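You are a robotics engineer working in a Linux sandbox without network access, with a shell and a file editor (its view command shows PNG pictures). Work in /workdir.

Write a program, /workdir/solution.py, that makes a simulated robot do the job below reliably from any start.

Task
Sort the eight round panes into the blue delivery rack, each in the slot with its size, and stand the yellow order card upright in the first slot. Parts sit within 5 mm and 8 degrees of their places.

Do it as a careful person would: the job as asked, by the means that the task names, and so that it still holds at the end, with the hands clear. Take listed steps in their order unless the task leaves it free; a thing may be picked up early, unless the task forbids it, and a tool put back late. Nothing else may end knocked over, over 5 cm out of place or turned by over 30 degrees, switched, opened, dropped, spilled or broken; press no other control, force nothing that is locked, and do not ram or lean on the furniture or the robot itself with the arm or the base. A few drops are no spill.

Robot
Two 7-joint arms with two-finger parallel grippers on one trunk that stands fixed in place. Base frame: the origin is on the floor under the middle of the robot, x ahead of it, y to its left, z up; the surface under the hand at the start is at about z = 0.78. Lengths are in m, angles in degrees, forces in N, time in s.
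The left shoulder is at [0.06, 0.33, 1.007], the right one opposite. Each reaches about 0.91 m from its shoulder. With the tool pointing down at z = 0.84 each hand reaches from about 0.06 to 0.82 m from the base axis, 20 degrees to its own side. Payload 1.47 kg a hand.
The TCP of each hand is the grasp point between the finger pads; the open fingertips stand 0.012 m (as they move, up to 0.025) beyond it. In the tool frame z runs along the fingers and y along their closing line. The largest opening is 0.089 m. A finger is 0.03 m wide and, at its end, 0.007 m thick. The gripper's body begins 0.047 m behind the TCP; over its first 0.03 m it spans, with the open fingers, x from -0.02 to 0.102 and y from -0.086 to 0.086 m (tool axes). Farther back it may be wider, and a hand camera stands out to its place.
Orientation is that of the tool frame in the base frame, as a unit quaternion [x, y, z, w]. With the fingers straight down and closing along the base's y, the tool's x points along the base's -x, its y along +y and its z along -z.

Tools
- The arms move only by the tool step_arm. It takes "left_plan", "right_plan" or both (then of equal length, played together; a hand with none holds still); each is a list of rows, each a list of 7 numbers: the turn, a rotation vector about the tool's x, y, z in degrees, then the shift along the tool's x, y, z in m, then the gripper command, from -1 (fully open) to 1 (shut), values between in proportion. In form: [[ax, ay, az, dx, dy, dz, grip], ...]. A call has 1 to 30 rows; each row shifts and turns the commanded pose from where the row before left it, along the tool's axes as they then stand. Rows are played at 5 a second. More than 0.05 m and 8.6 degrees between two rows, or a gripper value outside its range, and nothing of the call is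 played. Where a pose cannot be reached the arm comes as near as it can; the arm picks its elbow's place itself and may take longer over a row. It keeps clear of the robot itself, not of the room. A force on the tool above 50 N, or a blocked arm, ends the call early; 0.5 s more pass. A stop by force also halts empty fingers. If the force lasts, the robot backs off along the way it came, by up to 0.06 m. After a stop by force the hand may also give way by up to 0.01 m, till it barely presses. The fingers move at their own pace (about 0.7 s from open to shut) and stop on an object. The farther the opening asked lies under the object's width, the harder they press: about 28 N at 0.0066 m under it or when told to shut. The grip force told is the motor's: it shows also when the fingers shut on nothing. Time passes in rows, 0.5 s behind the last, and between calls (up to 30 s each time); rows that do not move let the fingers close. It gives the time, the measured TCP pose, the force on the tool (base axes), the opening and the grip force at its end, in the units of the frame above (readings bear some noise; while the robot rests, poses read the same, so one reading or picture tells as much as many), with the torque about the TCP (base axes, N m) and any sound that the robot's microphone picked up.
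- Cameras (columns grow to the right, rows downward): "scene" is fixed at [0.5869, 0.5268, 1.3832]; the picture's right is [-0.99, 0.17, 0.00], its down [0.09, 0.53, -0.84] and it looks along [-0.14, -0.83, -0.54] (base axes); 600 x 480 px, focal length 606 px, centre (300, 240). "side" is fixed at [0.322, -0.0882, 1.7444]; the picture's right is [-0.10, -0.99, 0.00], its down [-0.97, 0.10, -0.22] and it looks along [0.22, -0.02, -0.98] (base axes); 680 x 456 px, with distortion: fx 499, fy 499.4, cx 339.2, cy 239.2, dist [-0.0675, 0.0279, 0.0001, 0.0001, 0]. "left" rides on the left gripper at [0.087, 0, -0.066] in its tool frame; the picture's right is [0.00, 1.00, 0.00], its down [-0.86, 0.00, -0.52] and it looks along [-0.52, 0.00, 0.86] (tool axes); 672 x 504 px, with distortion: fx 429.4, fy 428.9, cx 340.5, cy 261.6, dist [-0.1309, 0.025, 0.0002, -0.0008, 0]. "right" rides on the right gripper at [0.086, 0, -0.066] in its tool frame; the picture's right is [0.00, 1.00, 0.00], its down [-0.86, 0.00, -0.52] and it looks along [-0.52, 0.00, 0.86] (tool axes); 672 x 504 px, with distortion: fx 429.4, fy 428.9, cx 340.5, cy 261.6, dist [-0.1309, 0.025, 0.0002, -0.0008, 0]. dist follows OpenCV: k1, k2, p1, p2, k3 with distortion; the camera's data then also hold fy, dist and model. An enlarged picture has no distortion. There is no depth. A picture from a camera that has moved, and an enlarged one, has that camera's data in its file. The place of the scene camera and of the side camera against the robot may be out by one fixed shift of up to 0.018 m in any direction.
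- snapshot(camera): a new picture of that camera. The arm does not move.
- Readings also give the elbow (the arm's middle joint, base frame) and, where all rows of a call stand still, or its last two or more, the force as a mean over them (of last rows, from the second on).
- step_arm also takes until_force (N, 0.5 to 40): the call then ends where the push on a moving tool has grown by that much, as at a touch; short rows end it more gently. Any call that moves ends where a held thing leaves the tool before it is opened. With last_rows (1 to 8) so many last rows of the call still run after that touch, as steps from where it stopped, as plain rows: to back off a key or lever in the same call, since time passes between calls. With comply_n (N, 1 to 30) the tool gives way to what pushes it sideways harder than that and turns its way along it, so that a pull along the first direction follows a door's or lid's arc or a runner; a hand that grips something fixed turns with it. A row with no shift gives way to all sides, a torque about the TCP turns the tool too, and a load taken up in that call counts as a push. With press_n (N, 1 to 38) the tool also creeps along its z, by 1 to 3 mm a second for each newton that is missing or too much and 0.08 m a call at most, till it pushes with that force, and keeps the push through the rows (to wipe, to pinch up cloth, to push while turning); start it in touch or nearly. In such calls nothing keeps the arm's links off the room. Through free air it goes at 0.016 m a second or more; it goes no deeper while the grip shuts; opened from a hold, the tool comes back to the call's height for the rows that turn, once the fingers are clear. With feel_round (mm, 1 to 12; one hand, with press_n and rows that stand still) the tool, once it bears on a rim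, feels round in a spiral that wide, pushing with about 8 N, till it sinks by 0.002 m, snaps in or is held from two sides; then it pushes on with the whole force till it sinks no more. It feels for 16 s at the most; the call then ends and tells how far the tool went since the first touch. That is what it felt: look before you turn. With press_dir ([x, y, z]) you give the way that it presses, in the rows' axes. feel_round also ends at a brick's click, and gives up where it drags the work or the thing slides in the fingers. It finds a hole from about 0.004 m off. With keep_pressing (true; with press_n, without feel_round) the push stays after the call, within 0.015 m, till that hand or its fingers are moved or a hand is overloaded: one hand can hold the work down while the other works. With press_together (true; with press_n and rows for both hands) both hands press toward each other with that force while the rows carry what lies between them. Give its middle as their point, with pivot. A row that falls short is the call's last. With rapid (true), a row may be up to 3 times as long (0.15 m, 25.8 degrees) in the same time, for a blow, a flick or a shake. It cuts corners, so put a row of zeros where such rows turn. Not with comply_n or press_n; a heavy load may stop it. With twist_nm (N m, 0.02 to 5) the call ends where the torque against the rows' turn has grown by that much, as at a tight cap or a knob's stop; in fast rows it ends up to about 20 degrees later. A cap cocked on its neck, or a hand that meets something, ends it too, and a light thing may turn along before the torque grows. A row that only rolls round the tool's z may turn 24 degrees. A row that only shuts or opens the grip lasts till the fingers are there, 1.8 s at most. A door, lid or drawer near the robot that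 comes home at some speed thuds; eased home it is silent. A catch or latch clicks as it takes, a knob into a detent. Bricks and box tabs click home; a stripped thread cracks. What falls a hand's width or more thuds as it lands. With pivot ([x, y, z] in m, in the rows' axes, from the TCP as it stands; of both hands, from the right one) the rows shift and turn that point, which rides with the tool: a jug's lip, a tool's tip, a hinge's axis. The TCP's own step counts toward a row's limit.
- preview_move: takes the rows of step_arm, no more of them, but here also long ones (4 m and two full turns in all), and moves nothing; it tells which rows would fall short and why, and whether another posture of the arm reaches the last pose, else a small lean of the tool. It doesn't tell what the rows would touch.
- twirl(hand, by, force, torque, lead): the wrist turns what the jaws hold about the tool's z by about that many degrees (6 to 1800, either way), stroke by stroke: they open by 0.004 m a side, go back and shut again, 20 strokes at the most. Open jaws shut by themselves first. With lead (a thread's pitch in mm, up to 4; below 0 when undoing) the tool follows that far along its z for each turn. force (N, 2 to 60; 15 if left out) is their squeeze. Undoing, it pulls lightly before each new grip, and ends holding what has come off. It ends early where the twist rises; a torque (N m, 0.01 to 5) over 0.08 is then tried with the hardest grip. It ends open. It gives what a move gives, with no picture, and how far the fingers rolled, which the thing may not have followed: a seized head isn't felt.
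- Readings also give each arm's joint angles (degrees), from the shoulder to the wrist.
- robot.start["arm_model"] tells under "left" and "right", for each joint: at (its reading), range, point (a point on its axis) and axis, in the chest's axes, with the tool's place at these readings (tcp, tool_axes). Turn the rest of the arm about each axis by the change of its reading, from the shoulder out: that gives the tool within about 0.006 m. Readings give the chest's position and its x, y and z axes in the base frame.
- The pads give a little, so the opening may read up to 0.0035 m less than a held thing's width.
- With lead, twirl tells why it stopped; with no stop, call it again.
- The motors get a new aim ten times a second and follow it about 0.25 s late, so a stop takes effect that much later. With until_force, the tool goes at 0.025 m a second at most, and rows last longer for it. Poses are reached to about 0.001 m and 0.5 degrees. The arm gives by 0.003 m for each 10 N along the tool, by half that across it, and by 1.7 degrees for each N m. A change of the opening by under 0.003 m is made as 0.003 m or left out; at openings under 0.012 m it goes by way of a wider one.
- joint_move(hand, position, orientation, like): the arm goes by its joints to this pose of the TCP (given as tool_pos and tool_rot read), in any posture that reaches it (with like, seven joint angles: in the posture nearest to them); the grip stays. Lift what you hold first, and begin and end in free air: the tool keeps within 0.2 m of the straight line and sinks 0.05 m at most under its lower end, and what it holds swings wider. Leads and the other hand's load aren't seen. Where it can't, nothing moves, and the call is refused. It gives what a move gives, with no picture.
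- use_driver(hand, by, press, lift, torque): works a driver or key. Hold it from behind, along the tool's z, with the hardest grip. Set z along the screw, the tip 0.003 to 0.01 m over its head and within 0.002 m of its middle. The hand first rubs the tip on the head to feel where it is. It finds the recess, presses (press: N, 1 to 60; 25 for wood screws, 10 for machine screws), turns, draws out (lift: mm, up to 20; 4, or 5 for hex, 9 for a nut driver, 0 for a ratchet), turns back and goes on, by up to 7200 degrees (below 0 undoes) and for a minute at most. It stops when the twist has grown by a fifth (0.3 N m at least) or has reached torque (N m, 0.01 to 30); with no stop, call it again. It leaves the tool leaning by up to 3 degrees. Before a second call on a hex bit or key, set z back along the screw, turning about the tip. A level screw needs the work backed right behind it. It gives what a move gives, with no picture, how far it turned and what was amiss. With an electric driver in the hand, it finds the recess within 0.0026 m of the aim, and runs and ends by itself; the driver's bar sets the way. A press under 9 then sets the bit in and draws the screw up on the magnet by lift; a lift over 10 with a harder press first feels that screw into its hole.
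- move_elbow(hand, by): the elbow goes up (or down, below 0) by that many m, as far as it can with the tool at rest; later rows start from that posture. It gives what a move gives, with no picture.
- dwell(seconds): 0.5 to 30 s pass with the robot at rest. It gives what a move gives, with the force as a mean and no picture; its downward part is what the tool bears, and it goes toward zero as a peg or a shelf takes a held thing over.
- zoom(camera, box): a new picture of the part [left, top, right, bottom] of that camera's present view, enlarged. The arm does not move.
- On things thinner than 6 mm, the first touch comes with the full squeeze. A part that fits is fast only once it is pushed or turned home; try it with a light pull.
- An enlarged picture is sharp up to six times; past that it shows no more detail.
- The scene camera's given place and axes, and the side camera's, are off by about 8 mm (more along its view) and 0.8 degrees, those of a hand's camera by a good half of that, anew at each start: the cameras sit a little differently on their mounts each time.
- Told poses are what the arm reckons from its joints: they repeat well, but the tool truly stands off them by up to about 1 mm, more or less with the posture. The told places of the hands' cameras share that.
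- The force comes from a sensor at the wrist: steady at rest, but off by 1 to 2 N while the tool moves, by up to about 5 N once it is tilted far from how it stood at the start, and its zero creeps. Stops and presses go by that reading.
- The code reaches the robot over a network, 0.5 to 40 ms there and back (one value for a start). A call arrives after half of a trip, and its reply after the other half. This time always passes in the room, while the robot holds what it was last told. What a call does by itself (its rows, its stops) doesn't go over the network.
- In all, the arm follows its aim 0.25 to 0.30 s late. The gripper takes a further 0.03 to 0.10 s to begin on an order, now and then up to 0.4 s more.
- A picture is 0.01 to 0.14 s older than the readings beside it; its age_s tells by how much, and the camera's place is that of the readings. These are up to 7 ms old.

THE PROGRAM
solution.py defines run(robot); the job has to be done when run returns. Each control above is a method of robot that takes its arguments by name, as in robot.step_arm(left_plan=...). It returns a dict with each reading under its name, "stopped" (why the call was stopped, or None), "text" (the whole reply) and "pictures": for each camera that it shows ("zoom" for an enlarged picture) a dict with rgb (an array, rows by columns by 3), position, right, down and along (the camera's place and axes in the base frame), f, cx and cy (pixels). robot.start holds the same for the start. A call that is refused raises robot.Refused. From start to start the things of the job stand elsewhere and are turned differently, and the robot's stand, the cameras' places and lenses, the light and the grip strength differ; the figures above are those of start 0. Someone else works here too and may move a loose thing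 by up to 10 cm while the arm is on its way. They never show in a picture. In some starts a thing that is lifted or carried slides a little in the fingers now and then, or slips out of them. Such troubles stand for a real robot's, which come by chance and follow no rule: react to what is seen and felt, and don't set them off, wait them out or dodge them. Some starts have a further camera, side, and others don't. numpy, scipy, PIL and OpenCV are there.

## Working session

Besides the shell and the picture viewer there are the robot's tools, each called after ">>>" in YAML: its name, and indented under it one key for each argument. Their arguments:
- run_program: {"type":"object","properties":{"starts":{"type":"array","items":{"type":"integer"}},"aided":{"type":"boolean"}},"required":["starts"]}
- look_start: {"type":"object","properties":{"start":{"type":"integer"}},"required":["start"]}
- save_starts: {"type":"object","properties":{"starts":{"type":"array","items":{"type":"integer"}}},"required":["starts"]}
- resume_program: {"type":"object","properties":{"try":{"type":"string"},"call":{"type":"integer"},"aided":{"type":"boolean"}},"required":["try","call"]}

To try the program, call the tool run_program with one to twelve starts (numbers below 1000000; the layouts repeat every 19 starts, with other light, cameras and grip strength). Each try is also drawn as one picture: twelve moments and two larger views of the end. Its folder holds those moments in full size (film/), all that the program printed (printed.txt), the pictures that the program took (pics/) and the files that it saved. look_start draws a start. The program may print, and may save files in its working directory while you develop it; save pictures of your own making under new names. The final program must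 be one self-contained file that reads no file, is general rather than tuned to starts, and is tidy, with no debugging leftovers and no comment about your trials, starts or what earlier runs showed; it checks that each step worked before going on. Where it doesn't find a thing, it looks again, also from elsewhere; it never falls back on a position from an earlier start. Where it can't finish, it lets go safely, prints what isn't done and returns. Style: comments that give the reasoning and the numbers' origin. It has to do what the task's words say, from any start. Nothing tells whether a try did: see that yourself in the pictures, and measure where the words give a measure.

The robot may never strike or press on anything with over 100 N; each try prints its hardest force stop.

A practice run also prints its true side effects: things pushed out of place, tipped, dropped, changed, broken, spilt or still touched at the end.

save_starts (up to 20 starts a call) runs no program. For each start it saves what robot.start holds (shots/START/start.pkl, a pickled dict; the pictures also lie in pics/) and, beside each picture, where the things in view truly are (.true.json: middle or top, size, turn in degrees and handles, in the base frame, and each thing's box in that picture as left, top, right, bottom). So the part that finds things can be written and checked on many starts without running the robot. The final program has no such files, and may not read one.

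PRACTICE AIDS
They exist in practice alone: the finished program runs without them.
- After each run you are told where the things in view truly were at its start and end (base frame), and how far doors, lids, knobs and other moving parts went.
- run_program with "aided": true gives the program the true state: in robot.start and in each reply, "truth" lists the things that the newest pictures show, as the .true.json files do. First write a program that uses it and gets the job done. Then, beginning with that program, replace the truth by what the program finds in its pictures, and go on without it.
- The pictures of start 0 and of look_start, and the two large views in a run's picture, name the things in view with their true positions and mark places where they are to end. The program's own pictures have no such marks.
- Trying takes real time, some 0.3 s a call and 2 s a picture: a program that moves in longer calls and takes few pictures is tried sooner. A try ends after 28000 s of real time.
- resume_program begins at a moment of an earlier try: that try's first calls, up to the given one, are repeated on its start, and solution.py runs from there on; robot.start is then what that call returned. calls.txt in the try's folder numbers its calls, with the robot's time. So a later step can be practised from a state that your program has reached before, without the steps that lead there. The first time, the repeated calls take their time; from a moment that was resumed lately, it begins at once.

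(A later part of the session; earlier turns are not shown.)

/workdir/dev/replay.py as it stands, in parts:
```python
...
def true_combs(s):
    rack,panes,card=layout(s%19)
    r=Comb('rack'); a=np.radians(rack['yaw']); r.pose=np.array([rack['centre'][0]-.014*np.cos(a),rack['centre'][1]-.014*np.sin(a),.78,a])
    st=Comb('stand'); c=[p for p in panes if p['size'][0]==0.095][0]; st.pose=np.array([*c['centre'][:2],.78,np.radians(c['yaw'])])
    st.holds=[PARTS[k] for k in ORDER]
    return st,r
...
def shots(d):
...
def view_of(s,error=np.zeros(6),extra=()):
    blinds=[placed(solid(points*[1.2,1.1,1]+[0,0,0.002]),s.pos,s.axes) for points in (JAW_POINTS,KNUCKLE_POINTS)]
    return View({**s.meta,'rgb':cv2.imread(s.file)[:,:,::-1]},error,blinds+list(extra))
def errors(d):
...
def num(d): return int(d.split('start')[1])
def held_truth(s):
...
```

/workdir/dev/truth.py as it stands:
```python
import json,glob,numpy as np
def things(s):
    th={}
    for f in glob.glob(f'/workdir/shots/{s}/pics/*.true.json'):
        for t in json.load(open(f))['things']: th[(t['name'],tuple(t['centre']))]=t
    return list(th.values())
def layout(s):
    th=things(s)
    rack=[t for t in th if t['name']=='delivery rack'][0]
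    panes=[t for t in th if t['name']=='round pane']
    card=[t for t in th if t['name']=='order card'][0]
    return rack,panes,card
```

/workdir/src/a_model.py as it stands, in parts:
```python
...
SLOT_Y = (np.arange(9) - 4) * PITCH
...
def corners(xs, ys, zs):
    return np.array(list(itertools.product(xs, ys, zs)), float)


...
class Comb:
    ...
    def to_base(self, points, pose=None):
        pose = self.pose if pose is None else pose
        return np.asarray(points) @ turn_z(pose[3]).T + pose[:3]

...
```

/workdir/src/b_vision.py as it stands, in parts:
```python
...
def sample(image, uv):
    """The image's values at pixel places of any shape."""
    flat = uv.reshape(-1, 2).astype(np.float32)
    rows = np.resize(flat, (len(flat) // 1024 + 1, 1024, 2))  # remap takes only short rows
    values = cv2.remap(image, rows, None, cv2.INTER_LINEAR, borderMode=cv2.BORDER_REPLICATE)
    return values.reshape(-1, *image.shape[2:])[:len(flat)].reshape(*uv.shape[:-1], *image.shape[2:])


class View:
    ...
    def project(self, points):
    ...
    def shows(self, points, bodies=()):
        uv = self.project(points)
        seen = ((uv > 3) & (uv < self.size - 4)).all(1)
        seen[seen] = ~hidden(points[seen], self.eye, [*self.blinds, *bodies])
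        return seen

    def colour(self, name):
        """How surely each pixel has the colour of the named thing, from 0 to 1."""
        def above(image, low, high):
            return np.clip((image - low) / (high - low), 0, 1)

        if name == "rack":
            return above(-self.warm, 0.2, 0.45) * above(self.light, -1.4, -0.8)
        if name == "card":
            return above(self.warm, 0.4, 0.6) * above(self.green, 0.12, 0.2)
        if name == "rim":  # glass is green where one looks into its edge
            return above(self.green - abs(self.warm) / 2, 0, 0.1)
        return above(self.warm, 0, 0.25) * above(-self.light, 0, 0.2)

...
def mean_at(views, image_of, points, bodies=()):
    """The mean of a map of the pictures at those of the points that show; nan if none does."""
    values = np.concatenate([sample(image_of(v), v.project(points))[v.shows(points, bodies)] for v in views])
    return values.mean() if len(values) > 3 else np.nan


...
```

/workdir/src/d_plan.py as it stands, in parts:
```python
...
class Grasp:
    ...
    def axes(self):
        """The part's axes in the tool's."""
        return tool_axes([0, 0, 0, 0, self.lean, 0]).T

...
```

```bash
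cd /workdir && cat src/e_job*; cat dev/logger.py dev/aided.py dev/replay.py dev/t24.py dev/t8.py
```

```text
# ---------------------------------------------------------------------------------------------
# The job
# ---------------------------------------------------------------------------------------------
PARK = (0.24, 0.6, 1.2)  # beside the trunk, off the work and out of the other arm's way
# Viewpoints of the right hand (y of the aim, yaw, lean, tip); the left hand's are their mirror
# images. They differ in all three angles, which is what brings out the error of the mount.
TOUR = [(-0.18, 140, 10, 0), (-0.05, 90, 30, 0), (-0.15, 30, 25, 12), (-0.05, -40, 20, 0),
        (0.05, -85, 8, -12), (0.0, -125, 0, 10)]
# Where a tour aims (x, and how much farther outward): first at the middle of what both arms
# reach, then, to look again, nearer and wider, and farther ahead.
AIMS = [(0.53, 0.0), (0.47, 0.1), (0.59, -0.05)]
# Offsets (along the slot, across it) to try when a part meets the comb's top. The V centres a
# pane along its slot; the card has only 1 mm of play between two flat-topped end stops.
PANE_OFFSETS = np.array([(0, 0), (0, 1), (0, -1), (0, 2), (0, -2)]) / 1000
CARD_OFFSETS = np.array([(0, 0), (1.3, 0), (-1.3, 0), (2.6, 0), (-2.6, 0), (0, 1), (0, -1), (3.9, 0), (-3.9, 0)]) / 1000
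IN_PLACE = 0.3     # merit of a fit to one picture: about 0.6 on the comb and 0.15 beside it
PRESENT = 0.3      # score of a part: 0.5 or more where it stands, 0.2 at most elsewhere
MAX_SLIDE = 0.009  # a third of the depth of the grip
MAX_ATTEMPTS = 6   # for each part


class Job:
    def __init__(self, robot):
        self.hands = [Hand(robot, "left"), Hand(robot, "right")]
        self.combs = self.stand, self.rack = Comb("stand"), Comb("rack")
        self.calibrated = False
        self.bar = dict.fromkeys(self.combs, IN_PLACE)
        self.attempts = dict.fromkeys(PARTS, 0)
        self.lost = set()

    # --- Getting about -----------------------------------------------------------------------
    def park(self, hand):
        place = np.array(PARK) * [1, hand.side, 1]
        if np.linalg.norm(hand.pose[:3] - place) > 0.02:
            wind = np.clip(hand.pose[3] - hand.heading(hand.pose), -2, 2)
            pose = np.array([*place, hand.heading(place) + wind, 0, 0])
            hand.travel(pose)
            if hand.held:
                hand.swing(pose)

    def travel(self, hand, pose):
        """One hand at a time works over the table."""
        for other in self.hands:
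            if other is not hand:
                self.park(other)
        hand.travel(pose)

    # --- Knowing where things are ------------------------------------------------------------
    def where(self, part):
        return next(((comb, comb.holds.index(part)) for comb in self.combs if part in comb.holds), None)

    def holder(self):
        return next((hand for hand in self.hands if hand.held), None)

    def tour(self, hand, ahead, outward):
        stops = [hand.viewpoint([ahead, hand.side * (outward - y), TABLE + 0.03], 0.42,
                                -hand.side * yaw, lean, -hand.side * tip) for y, yaw, lean, tip in TOUR]
        if abs(stops[-1][3] - hand.pose[3]) < abs(stops[0][3] - hand.pose[3]):
            stops.reverse()
        views = []
        for pose in stops:
            self.travel(hand, pose)
            views.append(hand.look())
        return views

    def calibrate(self, tours):
        """Work out how each hand's camera sits on its mount; false if the pictures don't tell."""
        def adopt(hand, error):
            hand.error = error
            for view in tours[hand]:
                view.eye, view.axes = corrected(view.told, error)

        for hand, views in tours.items():
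            error = mount_error(views)
            if error is None:
                return False
            adopt(hand, error)
        if not self.find_combs(sum(tours.values(), [])):
            return False
        # Features fix the camera's place along the fingers only weakly; the table's height does it well.
        for hand, views in tours.items():
            high = np.mean([fit_comb(comb, comb.pose, views, free_height=True)[0][2] for comb in self.combs]) - TABLE
            adopt(hand, hand.error + high * np.array([0, -0.52, 0.86, 0, 0, 0]))
        return True

    def find_combs(self, views):
        for comb in self.combs:
            pose = find_comb(comb, views)
            if pose is None:
                return False
            if comb.pose is not None and np.linalg.norm((pose - comb.pose)[:2]) > 0.006:
                print(f"The {comb.name} has been moved.")
                self.bar[comb] = IN_PLACE
            comb.pose = pose
        return True

    def read_slots(self, views):
        """Give each part the slot that shows it best, all told. Gives the parts that show in none."""
        holder = self.holder()
        parts = [part for part in PARTS if not (holder and part is holder.held.part)]
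        places = list(itertools.product(self.combs, range(9)))
        # What is known from before or by touch counts a little, so that only clear sight overrules it.
        scores = np.array([[part_score(comb, slot, part, views) + 0.1 * (comb.holds[slot] is part)
                            for comb, slot in places] for part in parts])
        for comb in self.combs:
            comb.holds = [None] * 9
        for i, k in zip(*linear_sum_assignment(np.maximum(scores, PRESENT), maximize=True)):
            if scores[i, k] > PRESENT:
                comb, slot = places[k]
                comb.holds[slot] = parts[i]
        return {part for part in parts if not self.where(part)}

    def survey(self):
        """Find the combs and what stands in them, looking again from elsewhere for what is missing."""
        missing = None
        for aim in AIMS:
            inner_first = sorted(self.hands, key=lambda hand: abs(hand.pose[1]))
            tours = {hand: self.tour(hand, *aim) for hand in inner_first}
            views = sum(tours.values(), [])
            self.calibrated = self.calibrated or self.calibrate(tours)
            if self.calibrated and self.find_combs(views):
                missing = self.read_slots(views)
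                if missing <= self.lost:
                    break
        if missing is None:
            raise Trouble("the stand and the rack were not both found")
        self.lost = missing

    def check(self, hand, comb, leniency):
        """Look whether the comb is still in its place, and refine its pose from this viewpoint."""
        other = self.rack if comb is self.stand else self.stand
        pose, merit = try_pose(comb, comb.pose, [hand.look()], [other.outer(), *other.contents()])
        if merit < leniency * self.bar[comb]:
            # Should a survey find it unmoved, it merely shows badly, and less has to do next time.
            self.bar[comb] *= 0.7
            raise Trouble(f"the {comb.name} does not show where it stood")
        comb.pose = pose

    # --- Handling one part -------------------------------------------------------------------
    def approach(self, hand, grasp, way):
        """To just over the slot. Gives the tool's pose for the part standing in it."""
        lifted, bend, above = way.poses
        self.travel(hand, above)
        self.check(hand, way.comb, 1)
        hand.advance(bend, lifted)
        self.check(hand, way.comb, 0.6)  # from close by, the model's small faults show more
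        seated = grasp.pose(hand, way.comb, way.slot, way.side)
        hand.trail.append(at_height(seated, lifted[2]))
        hand.go(hand.trail[-1])
        return seated

    def insert(self, hand, way, seated, slide=0.0):
        """Lower the held part until it stands in the slot, and let go."""
        part = hand.held.part
        # A touch lower than the chamfers can only be the slot's floor. A slide lets the part touch
        # sooner; the picture tells it only roughly, so half of it is allowed for.
        limit = seated[2] + RIB_TOP - CHAMFER_Z - part.bottom - 0.001 + slide / 2
        for k, offset in enumerate(CARD_OFFSETS if part.is_card else PANE_OFFSETS):
            aim = seated + [*turn_z(way.comb.pose[3])[:2, :2] @ offset, 0, 0, 0, 0]
            if k:
                clear = hand.pose[2] + 0.007
                hand.go(at_height(hand.pose, clear), at_height(aim, clear))
            if not hand.feel_to(at_height(aim, aim[2] - 0.008)):
                raise Trouble(f"{part.name} met no floor in its slot")
            if hand.pose[2] < limit:
                way.comb.holds[way.slot] = part
                return hand.release()
        raise Trouble(f"{part.name} would not go into its slot")

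    def pick(self, hand, grasp, way):
        part = grasp.part
        seated = self.approach(hand, grasp, way)
        for last in (False, False, True):
            if hand.feel_to(seated):
                raise Trouble(f"the fingers touched something on their way down over {part.name}")
            hand.set_gap(0)
            way.comb.holds[way.slot] = None
            if not EMPTY_GAP < hand.gap < part.thick + 0.003:
                hand.release()
                raise Trouble(f"the fingers did not close on {part.name}")
            hand.held = grasp
            depth = hand.depth_in_fingers()
            if hand.feel_to(hand.trail[-1], 2 * TOUCH):  # the heaviest pane itself weighs 2 N
                self.insert(hand, way, seated)
                raise Trouble(f"{part.name} stuck in its slot")
            slide = depth - hand.depth_in_fingers()
            if slide < MAX_SLIDE or last:
                break
            print(f"{part.name.capitalize()} slid {1000 * slide:.0f} mm in the fingers: taking a new grip.")
            self.insert(hand, way, seated, slide)
        hand.trail.pop()
        hand.withdraw()

    def put(self, hand, way):
        self.insert(hand, way, self.approach(hand, hand.held, way))
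        hand.withdraw()

    # --- Choosing what to do -----------------------------------------------------------------
    def spare_slots(self):
        return [(comb, slot) for comb in self.combs for slot in range(1, 9) if not comb.holds[slot]]

    def plan(self, part):
        """Straight to the part's own slot, or else to a spare one: where the other hand can take
        over, or out of the way while its own is taken."""
        room, source, home = Room(self.combs, part), self.where(part), (self.rack, part.slot)
        taken = self.rack.holds[part.slot]
        direct = not taken and plan_carry(self.hands, room, part, source, home)
        if direct:
            return direct
        relays = []
        for place in self.spare_slots():
            first = plan_carry(self.hands, room, part, source, place)
            if first and taken and place[0] is self.stand:
                relays.append(first)
            elif first and not taken and (second := plan_carry(self.hands, room, part, place, home)):
                relays.append(first._replace(cost=first.cost + second.cost))
        return cheapest(relays)

    def unload(self, hand):
        """Stand the held part in its own slot or, where that keeps failing, in any other."""
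        part = hand.held.part
        room, ways = Room(self.combs, part), []
        if self.attempts[part] <= MAX_ATTEMPTS // 2 and not self.rack.holds[part.slot]:
            ways = find_ways(hand, room, hand.held, self.rack, part.slot)
        if not ways:
            ways = [way for place in self.spare_slots() if place != (self.rack, part.slot)
                    for way in find_ways(hand, room, hand.held, *place)]
        if not ways:
            raise Trouble(f"no slot is within reach for {part.name}")
        ways.sort(key=lambda way: way.cost)
        self.put(hand, ways[0])

    def next_part(self):
        """Largest first, as on the leaflet: then no taller pane stands by in the stand, and one
        side is always free in the rack. A part whose slot is taken waits for those in the rack."""
        if self.holder():
            return self.holder().held.part
        waiting = [part for part in PARTS[::-1] if self.attempts[part] < MAX_ATTEMPTS
                   and self.where(part) not in (None, (self.rack, part.slot))]
        return next(itertools.chain((part for part in waiting if not self.rack.holds[part.slot]),
                                    (part for part in waiting if part in self.rack.holds)), None)

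    def deliver(self, part):
        if self.holder():
            return self.unload(self.holder())
        plan = self.plan(part)
        if not plan:
            self.attempts[part] = MAX_ATTEMPTS
            return print(f"No safe way was found for {part.name}.")
        self.pick(plan.hand, plan.grasp, plan.way_out)
        self.put(plan.hand, plan.way_in)

    def work(self):
        for hand in self.hands:
            hand.release()
        self.survey()
        while part := self.next_part():
            self.attempts[part] += 1
            if self.attempts[part] > MAX_ATTEMPTS + 2:
                raise Trouble(f"no slot takes {part.name}")
            try:
                self.deliver(part)
                if self.next_part():
                    continue
            except Trouble as trouble:
                print(f"Looking again: {trouble}.")
                for hand in self.hands:
                    hand.withdraw()
            self.survey()  # after trouble, and as the last check


def run(robot):
    job = Job(robot)
    try:
        job.work()
    except (Trouble, robot.Refused) as trouble:
        print(f"Giving up: {trouble}.")
    for hand in job.hands:
        steps = [Hand.withdraw, job.unload, job.park] if hand.held else [Hand.withdraw, job.park]
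        for step in steps:
            try:
                step(hand)
            except (Trouble, robot.Refused) as trouble:
                print(f"While clearing the work: {trouble}.")
    undone = [part for part in PARTS if job.rack.holds[part.slot] is not part]
    for part in undone:
        place = job.where(part)
        print(f"Not done: {part.name} " + (f"stands in slot {place[1] + 1} of the {place[0].name}." if place
                                           else "is in no slot."))
    if not undone:
        print("The eight panes and the order card stand in their slots.")

import pickle, time, traceback
np.set_printoptions(precision=2, suppress=True, linewidth=200)
class Logged:
    def __init__(s, robot):
        s.r, s.start, s.Refused, s.log, s.truth, s.n = robot, robot.start, robot.Refused, [], {}, 0
        s.see(robot.start); s.wall = {}; s.t0 = time.time()
    def see(s, r):
        if r.get("truth"):
            s.now = r["truth"]
            for t in r["truth"]:
                s.truth[t["name"], max(t.get("size", [0]))] = t
    def __getattr__(s, name):
        def call(**k):
            t = time.time()
            try: r = getattr(s.r, name)(**k)
            except s.Refused as e:
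                print("  REFUSED", s.n, name, str(e)[:150]); raise
            s.n += 1; s.see(r)
            s.wall[name] = s.wall.get(name, 0) + time.time() - t
            if r.get("stopped") and "as much as was asked" not in r["stopped"]: print("  STOP", s.n, r["stopped"])
            for a in r:
                if "sound" in a or "hear" in a: print("  SOUND", s.n, a, r[a])
            s.log.append((s.n, name, k, {a: b for a, b in r.items() if a != "pictures"},
                          {c: {a: b for a, b in p.items() if a != "rgb"} for c, p in r.get("pictures", {}).items()}))
            return r
        return call
    def save(s):
        print("WALL", {k: round(v) for k, v in s.wall.items()}, round(time.time() - s.t0), "cpu", round(time.process_time()))
        pickle.dump(s.log, open("log.pkl", "wb"))

class Watched(Job):
    "the unaided job, with its beliefs compared to the truth"
    def true_pose(s, comb):
        t = [t for k, t in s.robot.truth.items() if k[0] == ("delivery rack" if comb.is_rack else "pane stand")]
        if not t: return comb.pose
        t = t[0]; a = np.radians(t["yaw"]); d = 0.014 * comb.is_rack
        return np.array([t["centre"][0] - d * np.cos(a), t["centre"][1] - d * np.sin(a), t["foot_top_z"][0], a])
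    def off(s, comb):
        t = s.true_pose(comb); d = comb.pose - t; d[:3] = turn_z(t[3]).T @ d[:3] * 1000; d[3] = np.degrees(wrap(d[3]))
        return d[[0, 1, 3]]
    def read_slots(s, views):
        SCORES.clear(); r = super().read_slots(views)
        own = [SCORES.pop((c, k, p)) for c in s.combs for k, p in enumerate(c.holds) if p]
        print("SURVEY", s.robot.n, *[s.off(c) for c in s.combs], np.array(MERITS[-8:]), *["".join(str(p.slot) if p else "-" for p in c.holds) for c in s.combs],
              "own %.2f other %.2f" % (min(own), max(SCORES.values())))
        return r
    def check(s, hand, comb, leniency):
        try:
            super().check(hand, comb, leniency)
        finally:
            if MERITS[-1] < 0.4 * leniency or abs(s.off(comb)[1]) > 1.5: print("   check", s.robot.n, comb.name, round(MERITS[-1], 2), s.off(comb))
    def insert(s, hand, way, seated, slide=0.0):
        n = s.robot.n; part = hand.held.part
        super().insert(hand, way, seated, slide)
        h = (hand.pose[2] - seated[2]) * 1000
        if s.robot.n - n > 2 or abs(h) > 9: print("   insert", n, part.name, "calls", s.robot.n - n, "height %.1f" % h)
    def deliver(s, part):
        super().deliver(part)
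        if EXTRA and part.slot in EXTRA: s.survey()
SCORES, MERITS, EXTRA = {}, [], (4,)
_part_score, _try_pose, _run, _init = part_score, try_pose, run, Job.__init__
def part_score(c, k, p, views):
    SCORES[c, k, p] = _part_score(c, k, p, views); return SCORES[c, k, p]
def try_pose(*a):
    r = _try_pose(*a); MERITS.append(r[1]); return r
def init(s, robot): _init(s, robot); s.robot = robot
Job.__init__ = init; Job = Watched
def run(robot):
    robot = Logged(robot)
    try:
        _run(robot)
    except Exception:
        print(traceback.format_exc()[-600:])
    robot.save()
import sys,pickle,time,glob,json,os; sys.path.insert(0,'/workdir/dev')
from truth import *
exec(''.join(open(f'/workdir/src/{n}.py').read() for n in ('a_model','b_vision','c_arm','d_plan')))
np.set_printoptions(precision=2,suppress=True,linewidth=220)
ORDER=(0,4,1,6,3,8,2,7,5)
def true_combs(s):
    rack,panes,card=layout(s%19)
    r=Comb('rack'); a=np.radians(rack['yaw']); r.pose=np.array([rack['centre'][0]-.014*np.cos(a),rack['centre'][1]-.014*np.sin(a),.78,a])
    st=Comb('stand'); c=[p for p in panes if p['size'][0]==0.095][0]; st.pose=np.array([*c['centre'][:2],.78,np.radians(c['yaw'])])
    st.holds=[PARTS[k] for k in ORDER]
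    return st,r
class Shot: pass
def shots(d):
    "hand-camera snapshots of a run: n, hand, picture(), pose, axes, gap, truth"
    L=pickle.load(open(d+'/log.pkl','rb')); files=[f for f in sorted(glob.glob(d+'/pics/*.png'),key=lambda f:int(os.path.basename(f).split('_')[0])) if '/000_' not in f]
    out=[];last=None;k=0
    for n,name,args,r,p in L:
        if 'left_tool_pos' in r: last=r
        for cam,meta in p.items():
            f=files[k];k+=1; assert f.endswith(cam+'.png'),(f,cam)
            if cam not in('left','right'): continue
            s=Shot(); s.n,s.hand,s.file,s.meta,s.truth=n,cam,f,meta,r.get('truth')
            s.gap=last[cam+'_finger_gap']
            eye,ax=told_pose(meta); M=np.array([[0,-.8552,-.5183],[1,0,0],[0,-.5183,.8552]])
            s.axes=ax@Rotation.from_matrix(M).as_matrix().T; s.pos=eye-s.axes@[0.087 if cam=='left' else .086,0,-.066]
            s.told=np.array(last[cam+'_tool_pos']); out.append(s)
    return out
def view_of(s,error=np.zeros(6),extra=()):
    blinds=[placed(solid(points*[1.2,1.1,1]+[0,0,0.002]),s.pos,s.axes) for points in (JAW_POINTS,KNUCKLE_POINTS)]
    return View({**s.meta,'rgb':cv2.imread(s.file)[:,:,::-1]},error,blinds+list(extra))
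def errors(d):
    f=d+'/err.pkl'
    if not os.path.exists(f):
        S=shots(d)[:12]; e={}; cs=true_combs(int(d.split('start')[1]))
        for h in ('left','right'):
            V=[view_of(s) for s in S if s.hand==h]; e[h]=mount_error(V); e[h+'0']=e[h].copy()
            V=[view_of(s,e[h]) for s in S if s.hand==h]
            high=np.mean([fit_comb(c,c.pose,V,free_height=True)[0][2] for c in cs])-TABLE
            e[h][:3]+=high*np.array([0,-.52,.86])
        pickle.dump(e,open(f,'wb'))
    return pickle.load(open(f,'rb'))
RUNS=[d for d in sorted(glob.glob(os.environ.get("RUNS","/workdir/runs/00[78]_start*")))]
def num(d): return int(d.split('start')[1])
def held_truth(s):
    "the part in the fingers by the truth: (part, middle in the tool's axes, tilt)"
    if s.gap>0.008 or not s.truth: return None
    for t in s.truth:
        if t['name'] in('round pane','order card') and np.linalg.norm(t['centre']-s.pos)<0.12:
            m=s.axes.T@(t['centre']-s.pos)
            if abs(m[1])<0.004:
                return PARTS[0 if t['name']=='order card' else int(round((t['size'][0]-.065)/.01))],m,t['tilt']
from replay import *
ims=[]
for d,n1 in (('/workdir/runs/009_start3',267),('/workdir/runs/009_start13',262),('/workdir/runs/009_start7',196)):
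    S=[s for s in shots(d) if s.n<=n1][-12:]; e=errors(d); st,r=true_combs(num(d)); V=[view_of(s,e[s.hand]) for s in S]
    print(d,np.array([card_score(r,r.pose,0,[v]) for v in V]))
    sc=np.array([[[part_score(c,k,p,V) for p in PARTS] for k in range(9)] for c in (st,r)])
    if n1==196: print(sc); continue
    for s,v in zip(S,V):
        c=v.project(r.to_base([0,SLOT_Y[0],.07])).clip(-100,[770,600]).astype(int); im=np.pad(cv2.imread(s.file),((300,300),(300,300),(0,0)))
        ims.append(cv2.resize(im[c[1]+300-75:c[1]+300+75,c[0]+300-75:c[0]+300+75],None,fx=2,fy=2,interpolation=cv2.INTER_CUBIC))
cv2.imwrite('/workdir/v/a.png',np.vstack([np.hstack(ims[k*6:k*6+6]) for k in range(4)]))
from replay import *
for d in RUNS:
    L=pickle.load(open(d+'/log.pkl','rb')); prev=None; k0=0
    for n,name,k,r,p in L:
        if 'left_tool_pos' not in r or not r.get('truth'): continue
        cur=None
        for h in('left','right'):
            if r[h+'_finger_gap']<.007:
                A=Rotation.from_quat(r[h+'_tool_rot']).as_matrix()
                for t in r['truth']:
                    if t['name'] in('round pane','order card'):
                        m=A.T@(np.array(t['centre'])-r[h+'_tool_pos'])
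                        if abs(m[1])<.004 and np.linalg.norm(m)<.13: cur=(m,A,r[h+'_tool_pos'][2],t['size'][0],r['t'],t['tilt'])
        if cur and not prev: t0=r['t']; z0=cur[2]; k0=n
        if cur and prev and np.linalg.norm(cur[0]-prev[0])>.0022:
            print(d[-11:],n,'call',n-k0,'guarded' if 'until_force' in k else '       ',cur[3],'t %.1f-%.1f'%(prev[4]-t0,cur[4]-t0),'z %.0f-%.0f'%((prev[2]-z0)*1e3,(cur[2]-z0)*1e3),cur[1]@(cur[0]-prev[0])*1000,cur[5])
        prev=cur
```

```bash
cd /workdir && ls runs | tr '\n' ' '; cat > dev/t25.py <<'E'
from replay import *
# colour statistics of the card (true place), the other first slots, in all surveys
import itertools
for d in sorted(glob.glob('/workdir/runs/00[789]_start*')):
    if not os.path.exists(d+'/log.pkl'): continue
    S=shots(d)
    if not S or not S[0].truth: continue
    e=errors(d); st,r=true_combs(num(d))
    for name,SS,comb in (('first',S[:12],st),('last',S[-12:],r)):
        face=comb.to_base(corners(np.linspace(-0.03, 0.03, 7), [SLOT_Y[0]], np.linspace(0.065, 0.088, 5)))
        out=[]
        for s in SS:
            v=view_of(s,e[s.hand]); seen=v.shows(face)
            if seen.sum()>10:
                uv=v.project(face)[seen]
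                out.append([np.median(sample(a,uv)) for a in (v.light,v.warm,v.green)]+list(np.median(sample(v.rgb,uv),axis=0)))
        out=np.array(out)
        print(d[-11:],name,len(out),'L',np.percentile(out[:,0],[10,50,90]),'W',np.percentile(out[:,1],[10,50,90]),'G',np.percentile(out[:,2],[10,50,90]),np.median(out[:,3:],axis=0), 'table',np.median(v.rgb.reshape(-1,3),axis=0))
E
cd dev && python t25.py
```

```text
002_start0 003_start0 004_start0 005_start0 006_start0 007_start1 007_start2 007_start3 007_start6 007_start7 007_start8 008_start10 008_start11 008_start12 008_start13 008_start15 008_start16 008_start17 008_start4 008_start5 008_start6 008_start7 008_start9 009_start11 009_start13 009_start14 009_start15 009_start18 009_start3 009_start6 009_start7 /007_start1 first 8 L [0.03 0.2  0.34] W [0.58 0.68 0.84] G [0.21 0.27 0.3 ] [175.5 149.   73. ] table [110. 115. 114.]
/007_start1 last 6 L [-1.14 -0.66 -0.14] W [-0.68 -0.61 -0.13] G [0.02 0.04 0.08] [33. 52. 61.] table [115. 119. 126.]
/007_start2 first 5 L [0.12 0.18 0.29] W [0.52 0.66 0.75] G [0.2  0.26 0.28] [179. 159.  77.] table [124. 120. 125.]
/007_start2 last 6 L [-1.02 -0.21  0.03] W [-0.67 -0.59  0.08] G [0.03 0.04 0.15] [64. 92. 87.] table [109. 112. 118.]
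/007_start3 first 8 L [-0.31  0.18  0.3 ] W [0.61 0.71 0.76] G [0.24 0.28 0.3 ] [165. 138.  60.] table [131. 121. 122.]
/007_start3 last 5 L [-0.12  0.02  0.03] W [-0.55 -0.48 -0.48] G [0.02 0.02 0.04] [ 85.  106.  125.5] table [ 98. 106. 110.]
/007_start6 first 9 L [-0.35  0.48  0.59] W [0.56 0.67 0.75] G [0.23 0.27 0.3 ] [177. 156.  83.] table [110. 105. 112.]
/007_start6 last 2 L [-0.07 -0.03 -0.  ] W [-0.56 -0.54 -0.52] G [0.02 0.03 0.03] [ 76.  100.  122.5] table [135. 126. 124.]
/007_start7 first 10 L [-0.11  0.24  0.5 ] W [0.6  0.68 0.75] G [0.24 0.27 0.3 ] [179.5  161.5   82.75] table [139. 134. 127.]
/007_start7 last 4 L [-0.13  0.01  0.03] W [-0.61 -0.58 -0.55] G [0.03 0.04 0.05] [ 69.5  97.5 118.5] table [151. 142. 138.]
/007_start8 first 9 L [-0.22 -0.03  0.23] W [0.64 0.73 0.79] G [0.25 0.28 0.31] [136. 114.  57.] table [160. 145. 145.]
/007_start8 last 6 L [-1.18 -0.6   0.28] W [-0.66 -0.62  0.03] G [0.02 0.03 0.14] [38.   56.25 75.  ] table [ 93. 100. 103.]
008_start10 first 8 L [-0.11  0.3   0.48] W [0.56 0.63 0.75] G [0.23 0.25 0.31] [189. 166.  81.] table [137. 130. 136.]
008_start10 last 6 L [-0.55 -0.19  0.03] W [-0.6  -0.57 -0.31] G [0.03 0.04 0.04] [ 74.   93.5 106.5] table [110. 115. 113.]
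008_start11 first 7 L [0.07 0.13 0.26] W [0.52 0.6  0.73] G [0.2  0.23 0.28] [141. 136.  74.] table [117. 125. 129.]
008_start11 last 4 L [-0.03 -0.01  0.  ] W [-0.61 -0.57 -0.55] G [0.03 0.04 0.04] [ 74.5  105.75 128.  ] table [ 92.  98. 101.]
008_start12 first 4 L [0.1  0.18 0.37] W [0.47 0.61 0.75] G [0.18 0.24 0.29] [188.5 169.5  90.5] table [127. 123. 126.]
008_start12 last 6 L [-1.15 -0.54  0.07] W [-0.65 -0.63  0.09] G [0.01 0.03 0.15] [41.  60.5 72.5] table [79. 81. 80.]
008_start13 first 3 L [-0.06  0.03  0.04] W [0.57 0.58 0.67] G [0.23 0.23 0.27] [129.  114.   56.5] table [131. 121. 116.]
008_start13 last 6 L [-0.76  0.11  0.36] W [-0.58 -0.53  0.08] G [0.03 0.05 0.16] [ 88.75 126.25 119.5 ] table [113. 120. 107.]
008_start15 first 7 L [-0.18 -0.05  0.06] W [0.42 0.48 0.7 ] G [0.15 0.17 0.26] [142. 132.  71.] table [145. 145. 153.]
008_start15 last 6 L [-0.51  0.02  0.09] W [-0.56 -0.42  0.09] G [-0.    0.02  0.12] [100.5 133.5 154.5] table [129. 131. 130.]
008_start16 first 9 L [-0.46  0.41  0.64] W [0.63 0.68 0.75] G [0.25 0.27 0.3 ] [173. 159.  82.] table [103. 109. 122.]
008_start16 last 6 L [-0.3   0.16  0.49] W [-0.59 -0.56  0.03] G [0.03 0.04 0.13] [ 67.   97.5 124. ] table [74. 79. 82.]
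008_start17 first 10 L [-0.04  0.44  0.59] W [0.52 0.62 0.69] G [0.21 0.26 0.29] [202.5 185.  103. ] table [104. 106. 113.]
008_start17 last 6 L [-0.07  0.22  0.38] W [-0.55 -0.52  0.06] G [0.02 0.03 0.14] [ 87.5 120.  137. ] table [83. 84. 82.]
/008_start4 first 9 L [-0.21  0.01  0.16] W [0.46 0.61 0.78] G [0.17 0.25 0.3 ] [194. 160.  75.] table [156. 138. 133.]
/008_start4 last 6 L [-0.79 -0.41  0.17] W [-0.6  -0.57 -0.1 ] G [0.03 0.04 0.09] [59.5 77.  93. ] table [126. 116. 113.]
/008_start5 first 10 L [-0.31 -0.19 -0.06] W [0.42 0.63 0.73] G [0.17 0.25 0.3 ] [113.   99.5  47.5] table [125. 127. 127.]
/008_start5 last 6 L [-0.65  0.21  0.34] W [-0.61 -0.55  0.12] G [0.06 0.06 0.18] [ 83.5 121.  127. ] table [80. 89. 84.]
/008_start6 first 9 L [-0.37  0.49  0.6 ] W [0.56 0.67 0.75] G [0.23 0.27 0.3 ] [178. 161.  84.] table [110. 105. 112.]
/008_start6 last 6 L [-1.01 -0.44  0.49] W [-0.62 -0.56 -0.05] G [0.02 0.03 0.12] [42.25 61.5  79.5 ] table [81. 93. 96.]
/008_start7 first 10 L [-0.09  0.24  0.5 ] W [0.6  0.68 0.74] G [0.23 0.27 0.3 ] [181.  164.5  81.5] table [139. 134. 127.]
/008_start7 last 6 L [-1.07 -0.55  0.34] W [-0.67 -0.65 -0.08] G [0.04 0.04 0.12] [33.5  52.25 67.5 ] table [ 96.  96. 104.]
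/008_start9 first 9 L [-0.49  0.41  0.51] W [0.51 0.63 0.71] G [0.22 0.28 0.31] [214.  187.   82.5] table [136. 125. 116.]
/008_start9 last 6 L [-0.8  -0.07  0.12] W [-0.6  -0.55  0.08] G [0.03 0.05 0.15] [75.75 98.5  98.  ] table [105. 107.  95.]
009_start11 first 7 L [0.08 0.11 0.27] W [0.53 0.6  0.75] G [0.2  0.23 0.28] [158. 141.  73.] table [107. 105. 104.]
009_start11 last 10 L [0.24 0.4  0.48] W [0.56 0.71 0.75] G [0.23 0.28 0.3 ] [180.5 167.   83. ] table [100. 104. 103.]
009_start13 first 3 L [-0.06  0.02  0.04] W [0.57 0.57 0.67] G [0.23 0.23 0.27] [133.  117.5  61.5] table [118. 114. 103.]
009_start13 last 8 L [0.27 0.64 0.71] W [-0.05  0.14  0.55] G [0.02 0.12 0.24] [243. 235. 180.] table [140. 131. 123.]
009_start14 first 7 L [-0.44 -0.1   0.48] W [0.58 0.72 0.78] G [0.21 0.28 0.3 ] [107.  94.  51.] table [107.  99.  95.]
009_start14 last 9 L [0.45 0.53 0.59] W [0.65 0.73 0.76] G [0.28 0.31 0.32] [186. 166.  77.] table [112. 106.  98.]
009_start15 first 7 L [-0.18 -0.03  0.08] W [0.41 0.44 0.69] G [0.15 0.17 0.26] [136. 122.  74.] table [106. 106. 111.]
009_start15 last 2 L [0.5  0.52 0.54] W [0.4  0.42 0.45] G [0.2  0.21 0.21] [229.   222.5  133.75] table [115. 117. 120.]
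009_start18 first 9 L [-0.19 -0.05  0.1 ] W [0.4  0.77 0.79] G [0.17 0.29 0.3 ] [166. 137.  59.] table [151. 136. 129.]
009_start18 last 8 L [-0.02  0.3   0.46] W [0.16 0.26 0.59] G [0.14 0.16 0.26] [226.  209.5 128. ] table [208. 188. 169.]
/009_start3 first 8 L [-0.41  0.16  0.27] W [0.59 0.72 0.77] G [0.24 0.27 0.3 ] [160.5 133.   59.5] table [119. 107.  97.]
/009_start3 last 3 L [0.13 0.28 0.6 ] W [0.4  0.5  0.53] G [0.21 0.22 0.23] [197. 176. 105.] table [133. 122. 119.]
/009_start6 first 9 L [-0.44  0.49  0.61] W [0.56 0.69 0.74] G [0.23 0.27 0.31] [181.  161.   82.5] table [99. 95. 99.]
/009_start6 last 9 L [-0.17  0.02  0.15] W [0.55 0.65 0.74] G [0.23 0.27 0.31] [99. 89. 45.] table [119. 113. 113.]
/009_start7 first 10 L [-0.11  0.24  0.5 ] W [0.59 0.68 0.74] G [0.25 0.27 0.3 ] [179.5 162.   77.5] table [126. 122. 116.]
/009_start7 last 2 L [-0.56 -0.33 -0.1 ] W [0.57 0.62 0.67] G [0.24 0.27 0.29] [83. 76. 37.] table [153. 145. 142.]
```

```bash
cd /workdir && cat > dev/t26.py <<'E'
from replay import *
def above(image, low, high): return np.clip((image - low) / (high - low), 0, 1)
C={'old':lambda v:v.colour('card'),
   'a':lambda v:above(v.warm,.1,.3)*above(v.green,.06,.12),
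   'b':lambda v:above(v.warm+0.4*np.clip(v.light,0,1),.3,.5)*above(v.green+0.1*np.clip(v.light,0,1),.1,.16),
   }
for d in sorted(glob.glob('/workdir/runs/009_start*'))+sorted(glob.glob('/workdir/runs/008_start*')):
    S=shots(d)
    e=errors(d); st,r=true_combs(num(d))
    for name,SS,comb in (('first',S[:12],st),('last',S[-12:],r)):
        if name=='last' and '009' not in d: continue
        V=[view_of(s,e[s.hand]) for s in SS]
        line=f'{d[-11:]} {name:5}'
        for key,f in C.items():
            M={id(v):f(v) for v in V}
            def sc(c,pose,k):
                face=corners(np.linspace(-0.03, 0.03, 7), [SLOT_Y[k]], np.linspace(0.065, 0.088, 5))
                return np.nan_to_num(mean_at(V,lambda v:M[id(v)],c.to_base(face,pose)))
            other=r if comb is st else st
            line+=f' | {key} {sc(comb,comb.pose,0):.2f} n {sc(comb,comb.pose,1):.2f} o {max([sc(comb,comb.pose,k) for k in range(3,9)]+[sc(other,other.pose,k) for k in range(9)]):.2f}'
        print(line)
E
cd dev && python t26.py
```

```text
009_start11 first | old 0.66 n 0.00 o 0.00 | a 0.87 n 0.01 o 0.00 | b 0.80 n 0.00 o 0.00
009_start11 last  | old 0.86 n 0.00 o 0.00 | a 1.00 n 0.00 o 0.00 | b 0.99 n 0.00 o 0.00
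009_start13 first | old 0.85 n 0.00 o 0.00 | a 1.00 n 0.00 o 0.01 | b 0.97 n 0.00 o 0.00
009_start13 last  | old 0.23 n 0.00 o 0.00 | a 0.42 n 0.00 o 0.00 | b 0.51 n 0.00 o 0.00
009_start14 first | old 0.85 n 0.00 o 0.00 | a 1.00 n 0.00 o 0.04 | b 1.00 n 0.00 o 0.01
009_start14 last  | old 0.98 n 0.00 o 0.00 | a 0.99 n 0.01 o 0.00 | b 0.99 n 0.01 o 0.00
009_start15 first | old 0.56 n 0.00 o 0.00 | a 0.84 n 0.01 o 0.00 | b 0.69 n 0.00 o 0.00
009_start15 last  | old 0.32 n 0.00 o 0.00 | a 0.96 n 0.00 o 0.00 | b 0.95 n 0.00 o 0.00
009_start18 first | old 0.65 n 0.00 o 0.00 | a 0.97 n 0.00 o 0.00 | b 0.86 n 0.00 o 0.00
009_start18 last  | old 0.26 n 0.00 o 0.00 | a 0.76 n 0.00 o 0.00 | b 0.68 n 0.00 o 0.00
/009_start3 first | old 0.91 n 0.00 o 0.00 | a 0.99 n 0.00 o 0.00 | b 0.98 n 0.00 o 0.00
/009_start3 last  | old 0.35 n 0.00 o 0.00 | a 0.98 n 0.01 o 0.00 | b 0.94 n 0.01 o 0.00
/009_start6 first | old 0.89 n 0.00 o 0.00 | a 0.98 n 0.00 o 0.01 | b 0.97 n 0.00 o 0.00
/009_start6 last  | old 0.84 n 0.00 o 0.00 | a 0.98 n 0.00 o 0.00 | b 0.95 n 0.00 o 0.00
/009_start7 first | old 0.94 n 0.00 o 0.00 | a 0.98 n 0.00 o 0.01 | b 0.97 n 0.00 o 0.01
/009_start7 last  | old 0.73 n 0.00 o 0.00 | a 0.97 n 0.03 o 0.00 | b 0.94 n 0.00 o 0.00
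008_start10 first | old 0.86 n 0.00 o 0.02 | a 0.99 n 0.00 o 0.03 | b 0.99 n 0.00 o 0.03
008_start11 first | old 0.67 n 0.00 o 0.00 | a 0.88 n 0.01 o 0.00 | b 0.80 n 0.00 o 0.00
008_start12 first | old 0.66 n 0.00 o 0.01 | a 0.96 n 0.00 o 0.04 | b 0.91 n 0.00 o 0.03
008_start13 first | old 0.87 n 0.00 o 0.00 | a 1.00 n 0.00 o 0.01 | b 0.99 n 0.00 o 0.00
008_start15 first | old 0.57 n 0.00 o 0.00 | a 0.85 n 0.01 o 0.00 | b 0.70 n 0.00 o 0.00
008_start16 first | old 0.93 n 0.00 o 0.00 | a 0.98 n 0.00 o 0.02 | b 0.98 n 0.00 o 0.00
008_start17 first | old 0.80 n 0.00 o 0.00 | a 0.98 n 0.00 o 0.01 | b 0.96 n 0.00 o 0.01
/008_start4 first | old 0.71 n 0.00 o 0.00 | a 0.93 n 0.00 o 0.01 | b 0.85 n 0.00 o 0.00
/008_start5 first | old 0.69 n 0.00 o 0.00 | a 0.88 n 0.00 o 0.00 | b 0.77 n 0.00 o 0.00
/008_start6 first | old 0.88 n 0.00 o 0.00 | a 0.98 n 0.00 o 0.01 | b 0.97 n 0.00 o 0.00
/008_start7 first | old 0.93 n 0.00 o 0.00 | a 0.98 n 0.00 o 0.01 | b 0.97 n 0.00 o 0.01
/008_start9 first | old 0.80 n 0.00 o 0.00 | a 0.99 n 0.00 o 0.01 | b 1.00 n 0.00 o 0.00
```

```bash
cd /workdir && cat dev/t20.py; cat runs/009_start11/printed.txt; sed -n 195,215p runs/009_start11/calls.txt | cut -c1-150
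```

```text
from replay import *
def end_row(v,pos,axes,part,thr):
    col=int(v.project(pos+axes@[0,0,-0.005])[0]); top=int(v.project(pos+axes@[0.03,0,0.0])[1])
    im=(v.green-abs(v.warm)/2) if not part.is_card else v.colour('card')
    prof=np.clip(im[top:,col-14:col+15].max(1)/(thr if not part.is_card else 1.),0,1)-.5
    if part.is_card: return top+np.argmax(prof<0)
    return top+np.cumsum(prof).argmax()
if __name__=='__main__':
  res=[]
  for d in RUNS:
    e=errors(d)
    for s in shots(d):
        h=held_truth(s)
        if not h: continue
        part,m,t=h
        g=min((Grasp(part,l) for l in LEANS),key=lambda g:abs(g.lean-np.arcsin(s.axes[2,0])))
        true=(s.axes@(g.middle-m))[2]
        if true>.033: continue
        v=view_of(s,e[s.hand]); a=np.linspace(0,2*np.pi,400)
        o=part.half_width*np.column_stack([np.cos(a),0*a,np.sin(a)]) if not part.is_card else np.array([[.015*0+1e-9,0,.028]])
        row=lambda m:min(503,v.project(s.pos+(m*[1,0,1]+o@g.axes().T)@s.axes.T)[:,1].max())
        res.append((d[-11:],s.n,part.slot,round(np.degrees(g.lean)),true*1000,row(g.middle),row(m),*[end_row(v,s.pos,s.axes,part,thr) for thr in(.06,.1,.16)]))
  F=np.array([r[2:] for r in res]); P=F[F[:,0]>0]
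  for k in range(3): print(np.percentile(P[:,5+k]-P[:,4],[0,1,5,10,25,50,75,95,99,100]))
  for r in res:
    if r[2]==0 or r[4]>9: print(r[:4],np.round(r[4:]))
  print('pairs')
  for a,b in zip(res,res[1:]):
    if a[0]==b[0] and b[1]-a[1]==2 and a[2]>0:
        dd=np.array(b[7:])-a[7:]-(b[6]-a[6])
        if abs(dd[1])>12: print(a[:4],dd.round())
SURVEY 29 [0.4  0.1  0.47] [0.2  0.82 0.27] [0.11 0.4  0.2  0.4  0.1  0.48 0.13 0.48] 041638275 --------- own 0.66 other 0.10
SURVEY 152 [0.54 0.27 0.39] [0.37 0.8  0.23] [0.11 0.48 0.25 0.48 0.26 0.48 0.16 0.48] 0-1-3-2-- ----45678 own 0.72 other 0.15
   insert 212 the 75 mm pane calls 2 height 20.0
  STOP 226 stopped in row 8 (left hand): the held thing left the tool; the commanded pose is now the measured one
Looking again: the order card slipped out of the fingers.
SURVEY 254 [0.4  0.69 0.4 ] [0.31 0.78 0.21] [0.16 0.47 0.29 0.46 0.25 0.48 0.17 0.49] 0-------- -12345678 own 0.73 other 0.13
SURVEY 301 [0.66 0.71 0.43] [0.43 0.81 0.23] [0.16 0.44 0.25 0.44 0.25 0.46 0.27 0.47] --------- 012345678 own 0.69 other 0.11
The eight panes and the order card stand in their slots.
WALL {'step_arm': 433, 'joint_move': 199, 'snapshot': 115} 817 cpu 49
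195 344.1 s step_arm
196 345.7 s joint_move
197 346.8 s step_arm
198 346.9 s snapshot
199 352.3 s step_arm
200 352.3 s snapshot
201 353.3 s step_arm
202 356.5 s step_arm
203 357.7 s step_arm
204 357.7 s snapshot
205 360.9 s step_arm
206 360.9 s snapshot
207 362.7 s step_arm
208 365.5 s step_arm
209 365.5 s snapshot
210 370.9 s step_arm
211 370.9 s snapshot
212 372.0 s step_arm
213 374.7 s step_arm
214 375.7 s step_arm
215 377.9 s step_arm
```

```bash
cd /workdir && sed -i 's/return above(self.warm, 0.4, 0.6) \* above(self.green, 0.12, 0.2)/return above(self.warm, 0.1, 0.3) * above(self.green, 0.06, 0.12)/; s/        if name == "card":/        if name == "card":  # a pale yellow will do, since bright light bleaches it/' src/b_vision.py && cat > dev/t27.py <<'E'
from replay import *
d='/workdir/runs/009_start11'; e=errors(d); ims=[]
for s in shots(d):
    if s.n in (204,206,209,211):
        v=view_of(s,e[s.hand]); print(s.n,held_truth(s)[1:], s.axes[2,0])
        column, top = v.project(s.pos + s.axes @ [0.03, 0, 0]).astype(int)
        stripe = v.colour("rim")[top:, column - 16:column + 17].max(1) - 0.5
        rows=np.cumsum(stripe).argmax(); print(top,rows)
        im=cv2.imread(s.file); c=(v.colour('rim')*255).astype(np.uint8)[...,None].repeat(3,2)
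        for a in (im,c):
            cv2.line(a,(column-30,top),(column-18,top),(0,0,255)); cv2.line(a,(column-30,top+rows),(column-18,top+rows),(0,0,255))
        ims.append(np.vstack([a[200:504,column-100:column+100] for a in (im,c)]))
cv2.imwrite('/workdir/v/a.png',cv2.resize(np.hstack(ims),None,fx=1.6,fy=1.6))
E
cd dev && python t27.py
```

```text
204 (array([-0.  , -0.  ,  0.03]), 90) 0.002495217599302713
339 0
206 (array([-0.  ,  0.  ,  0.05]), 90) 0.0025480377239598746
339 65
209 (array([-0.  ,  0.  ,  0.05]), 90) -0.0021775194521406224
339 58
211 (array([-0.  ,  0.  ,  0.05]), 90) 0.006403589670854378
339 56
```

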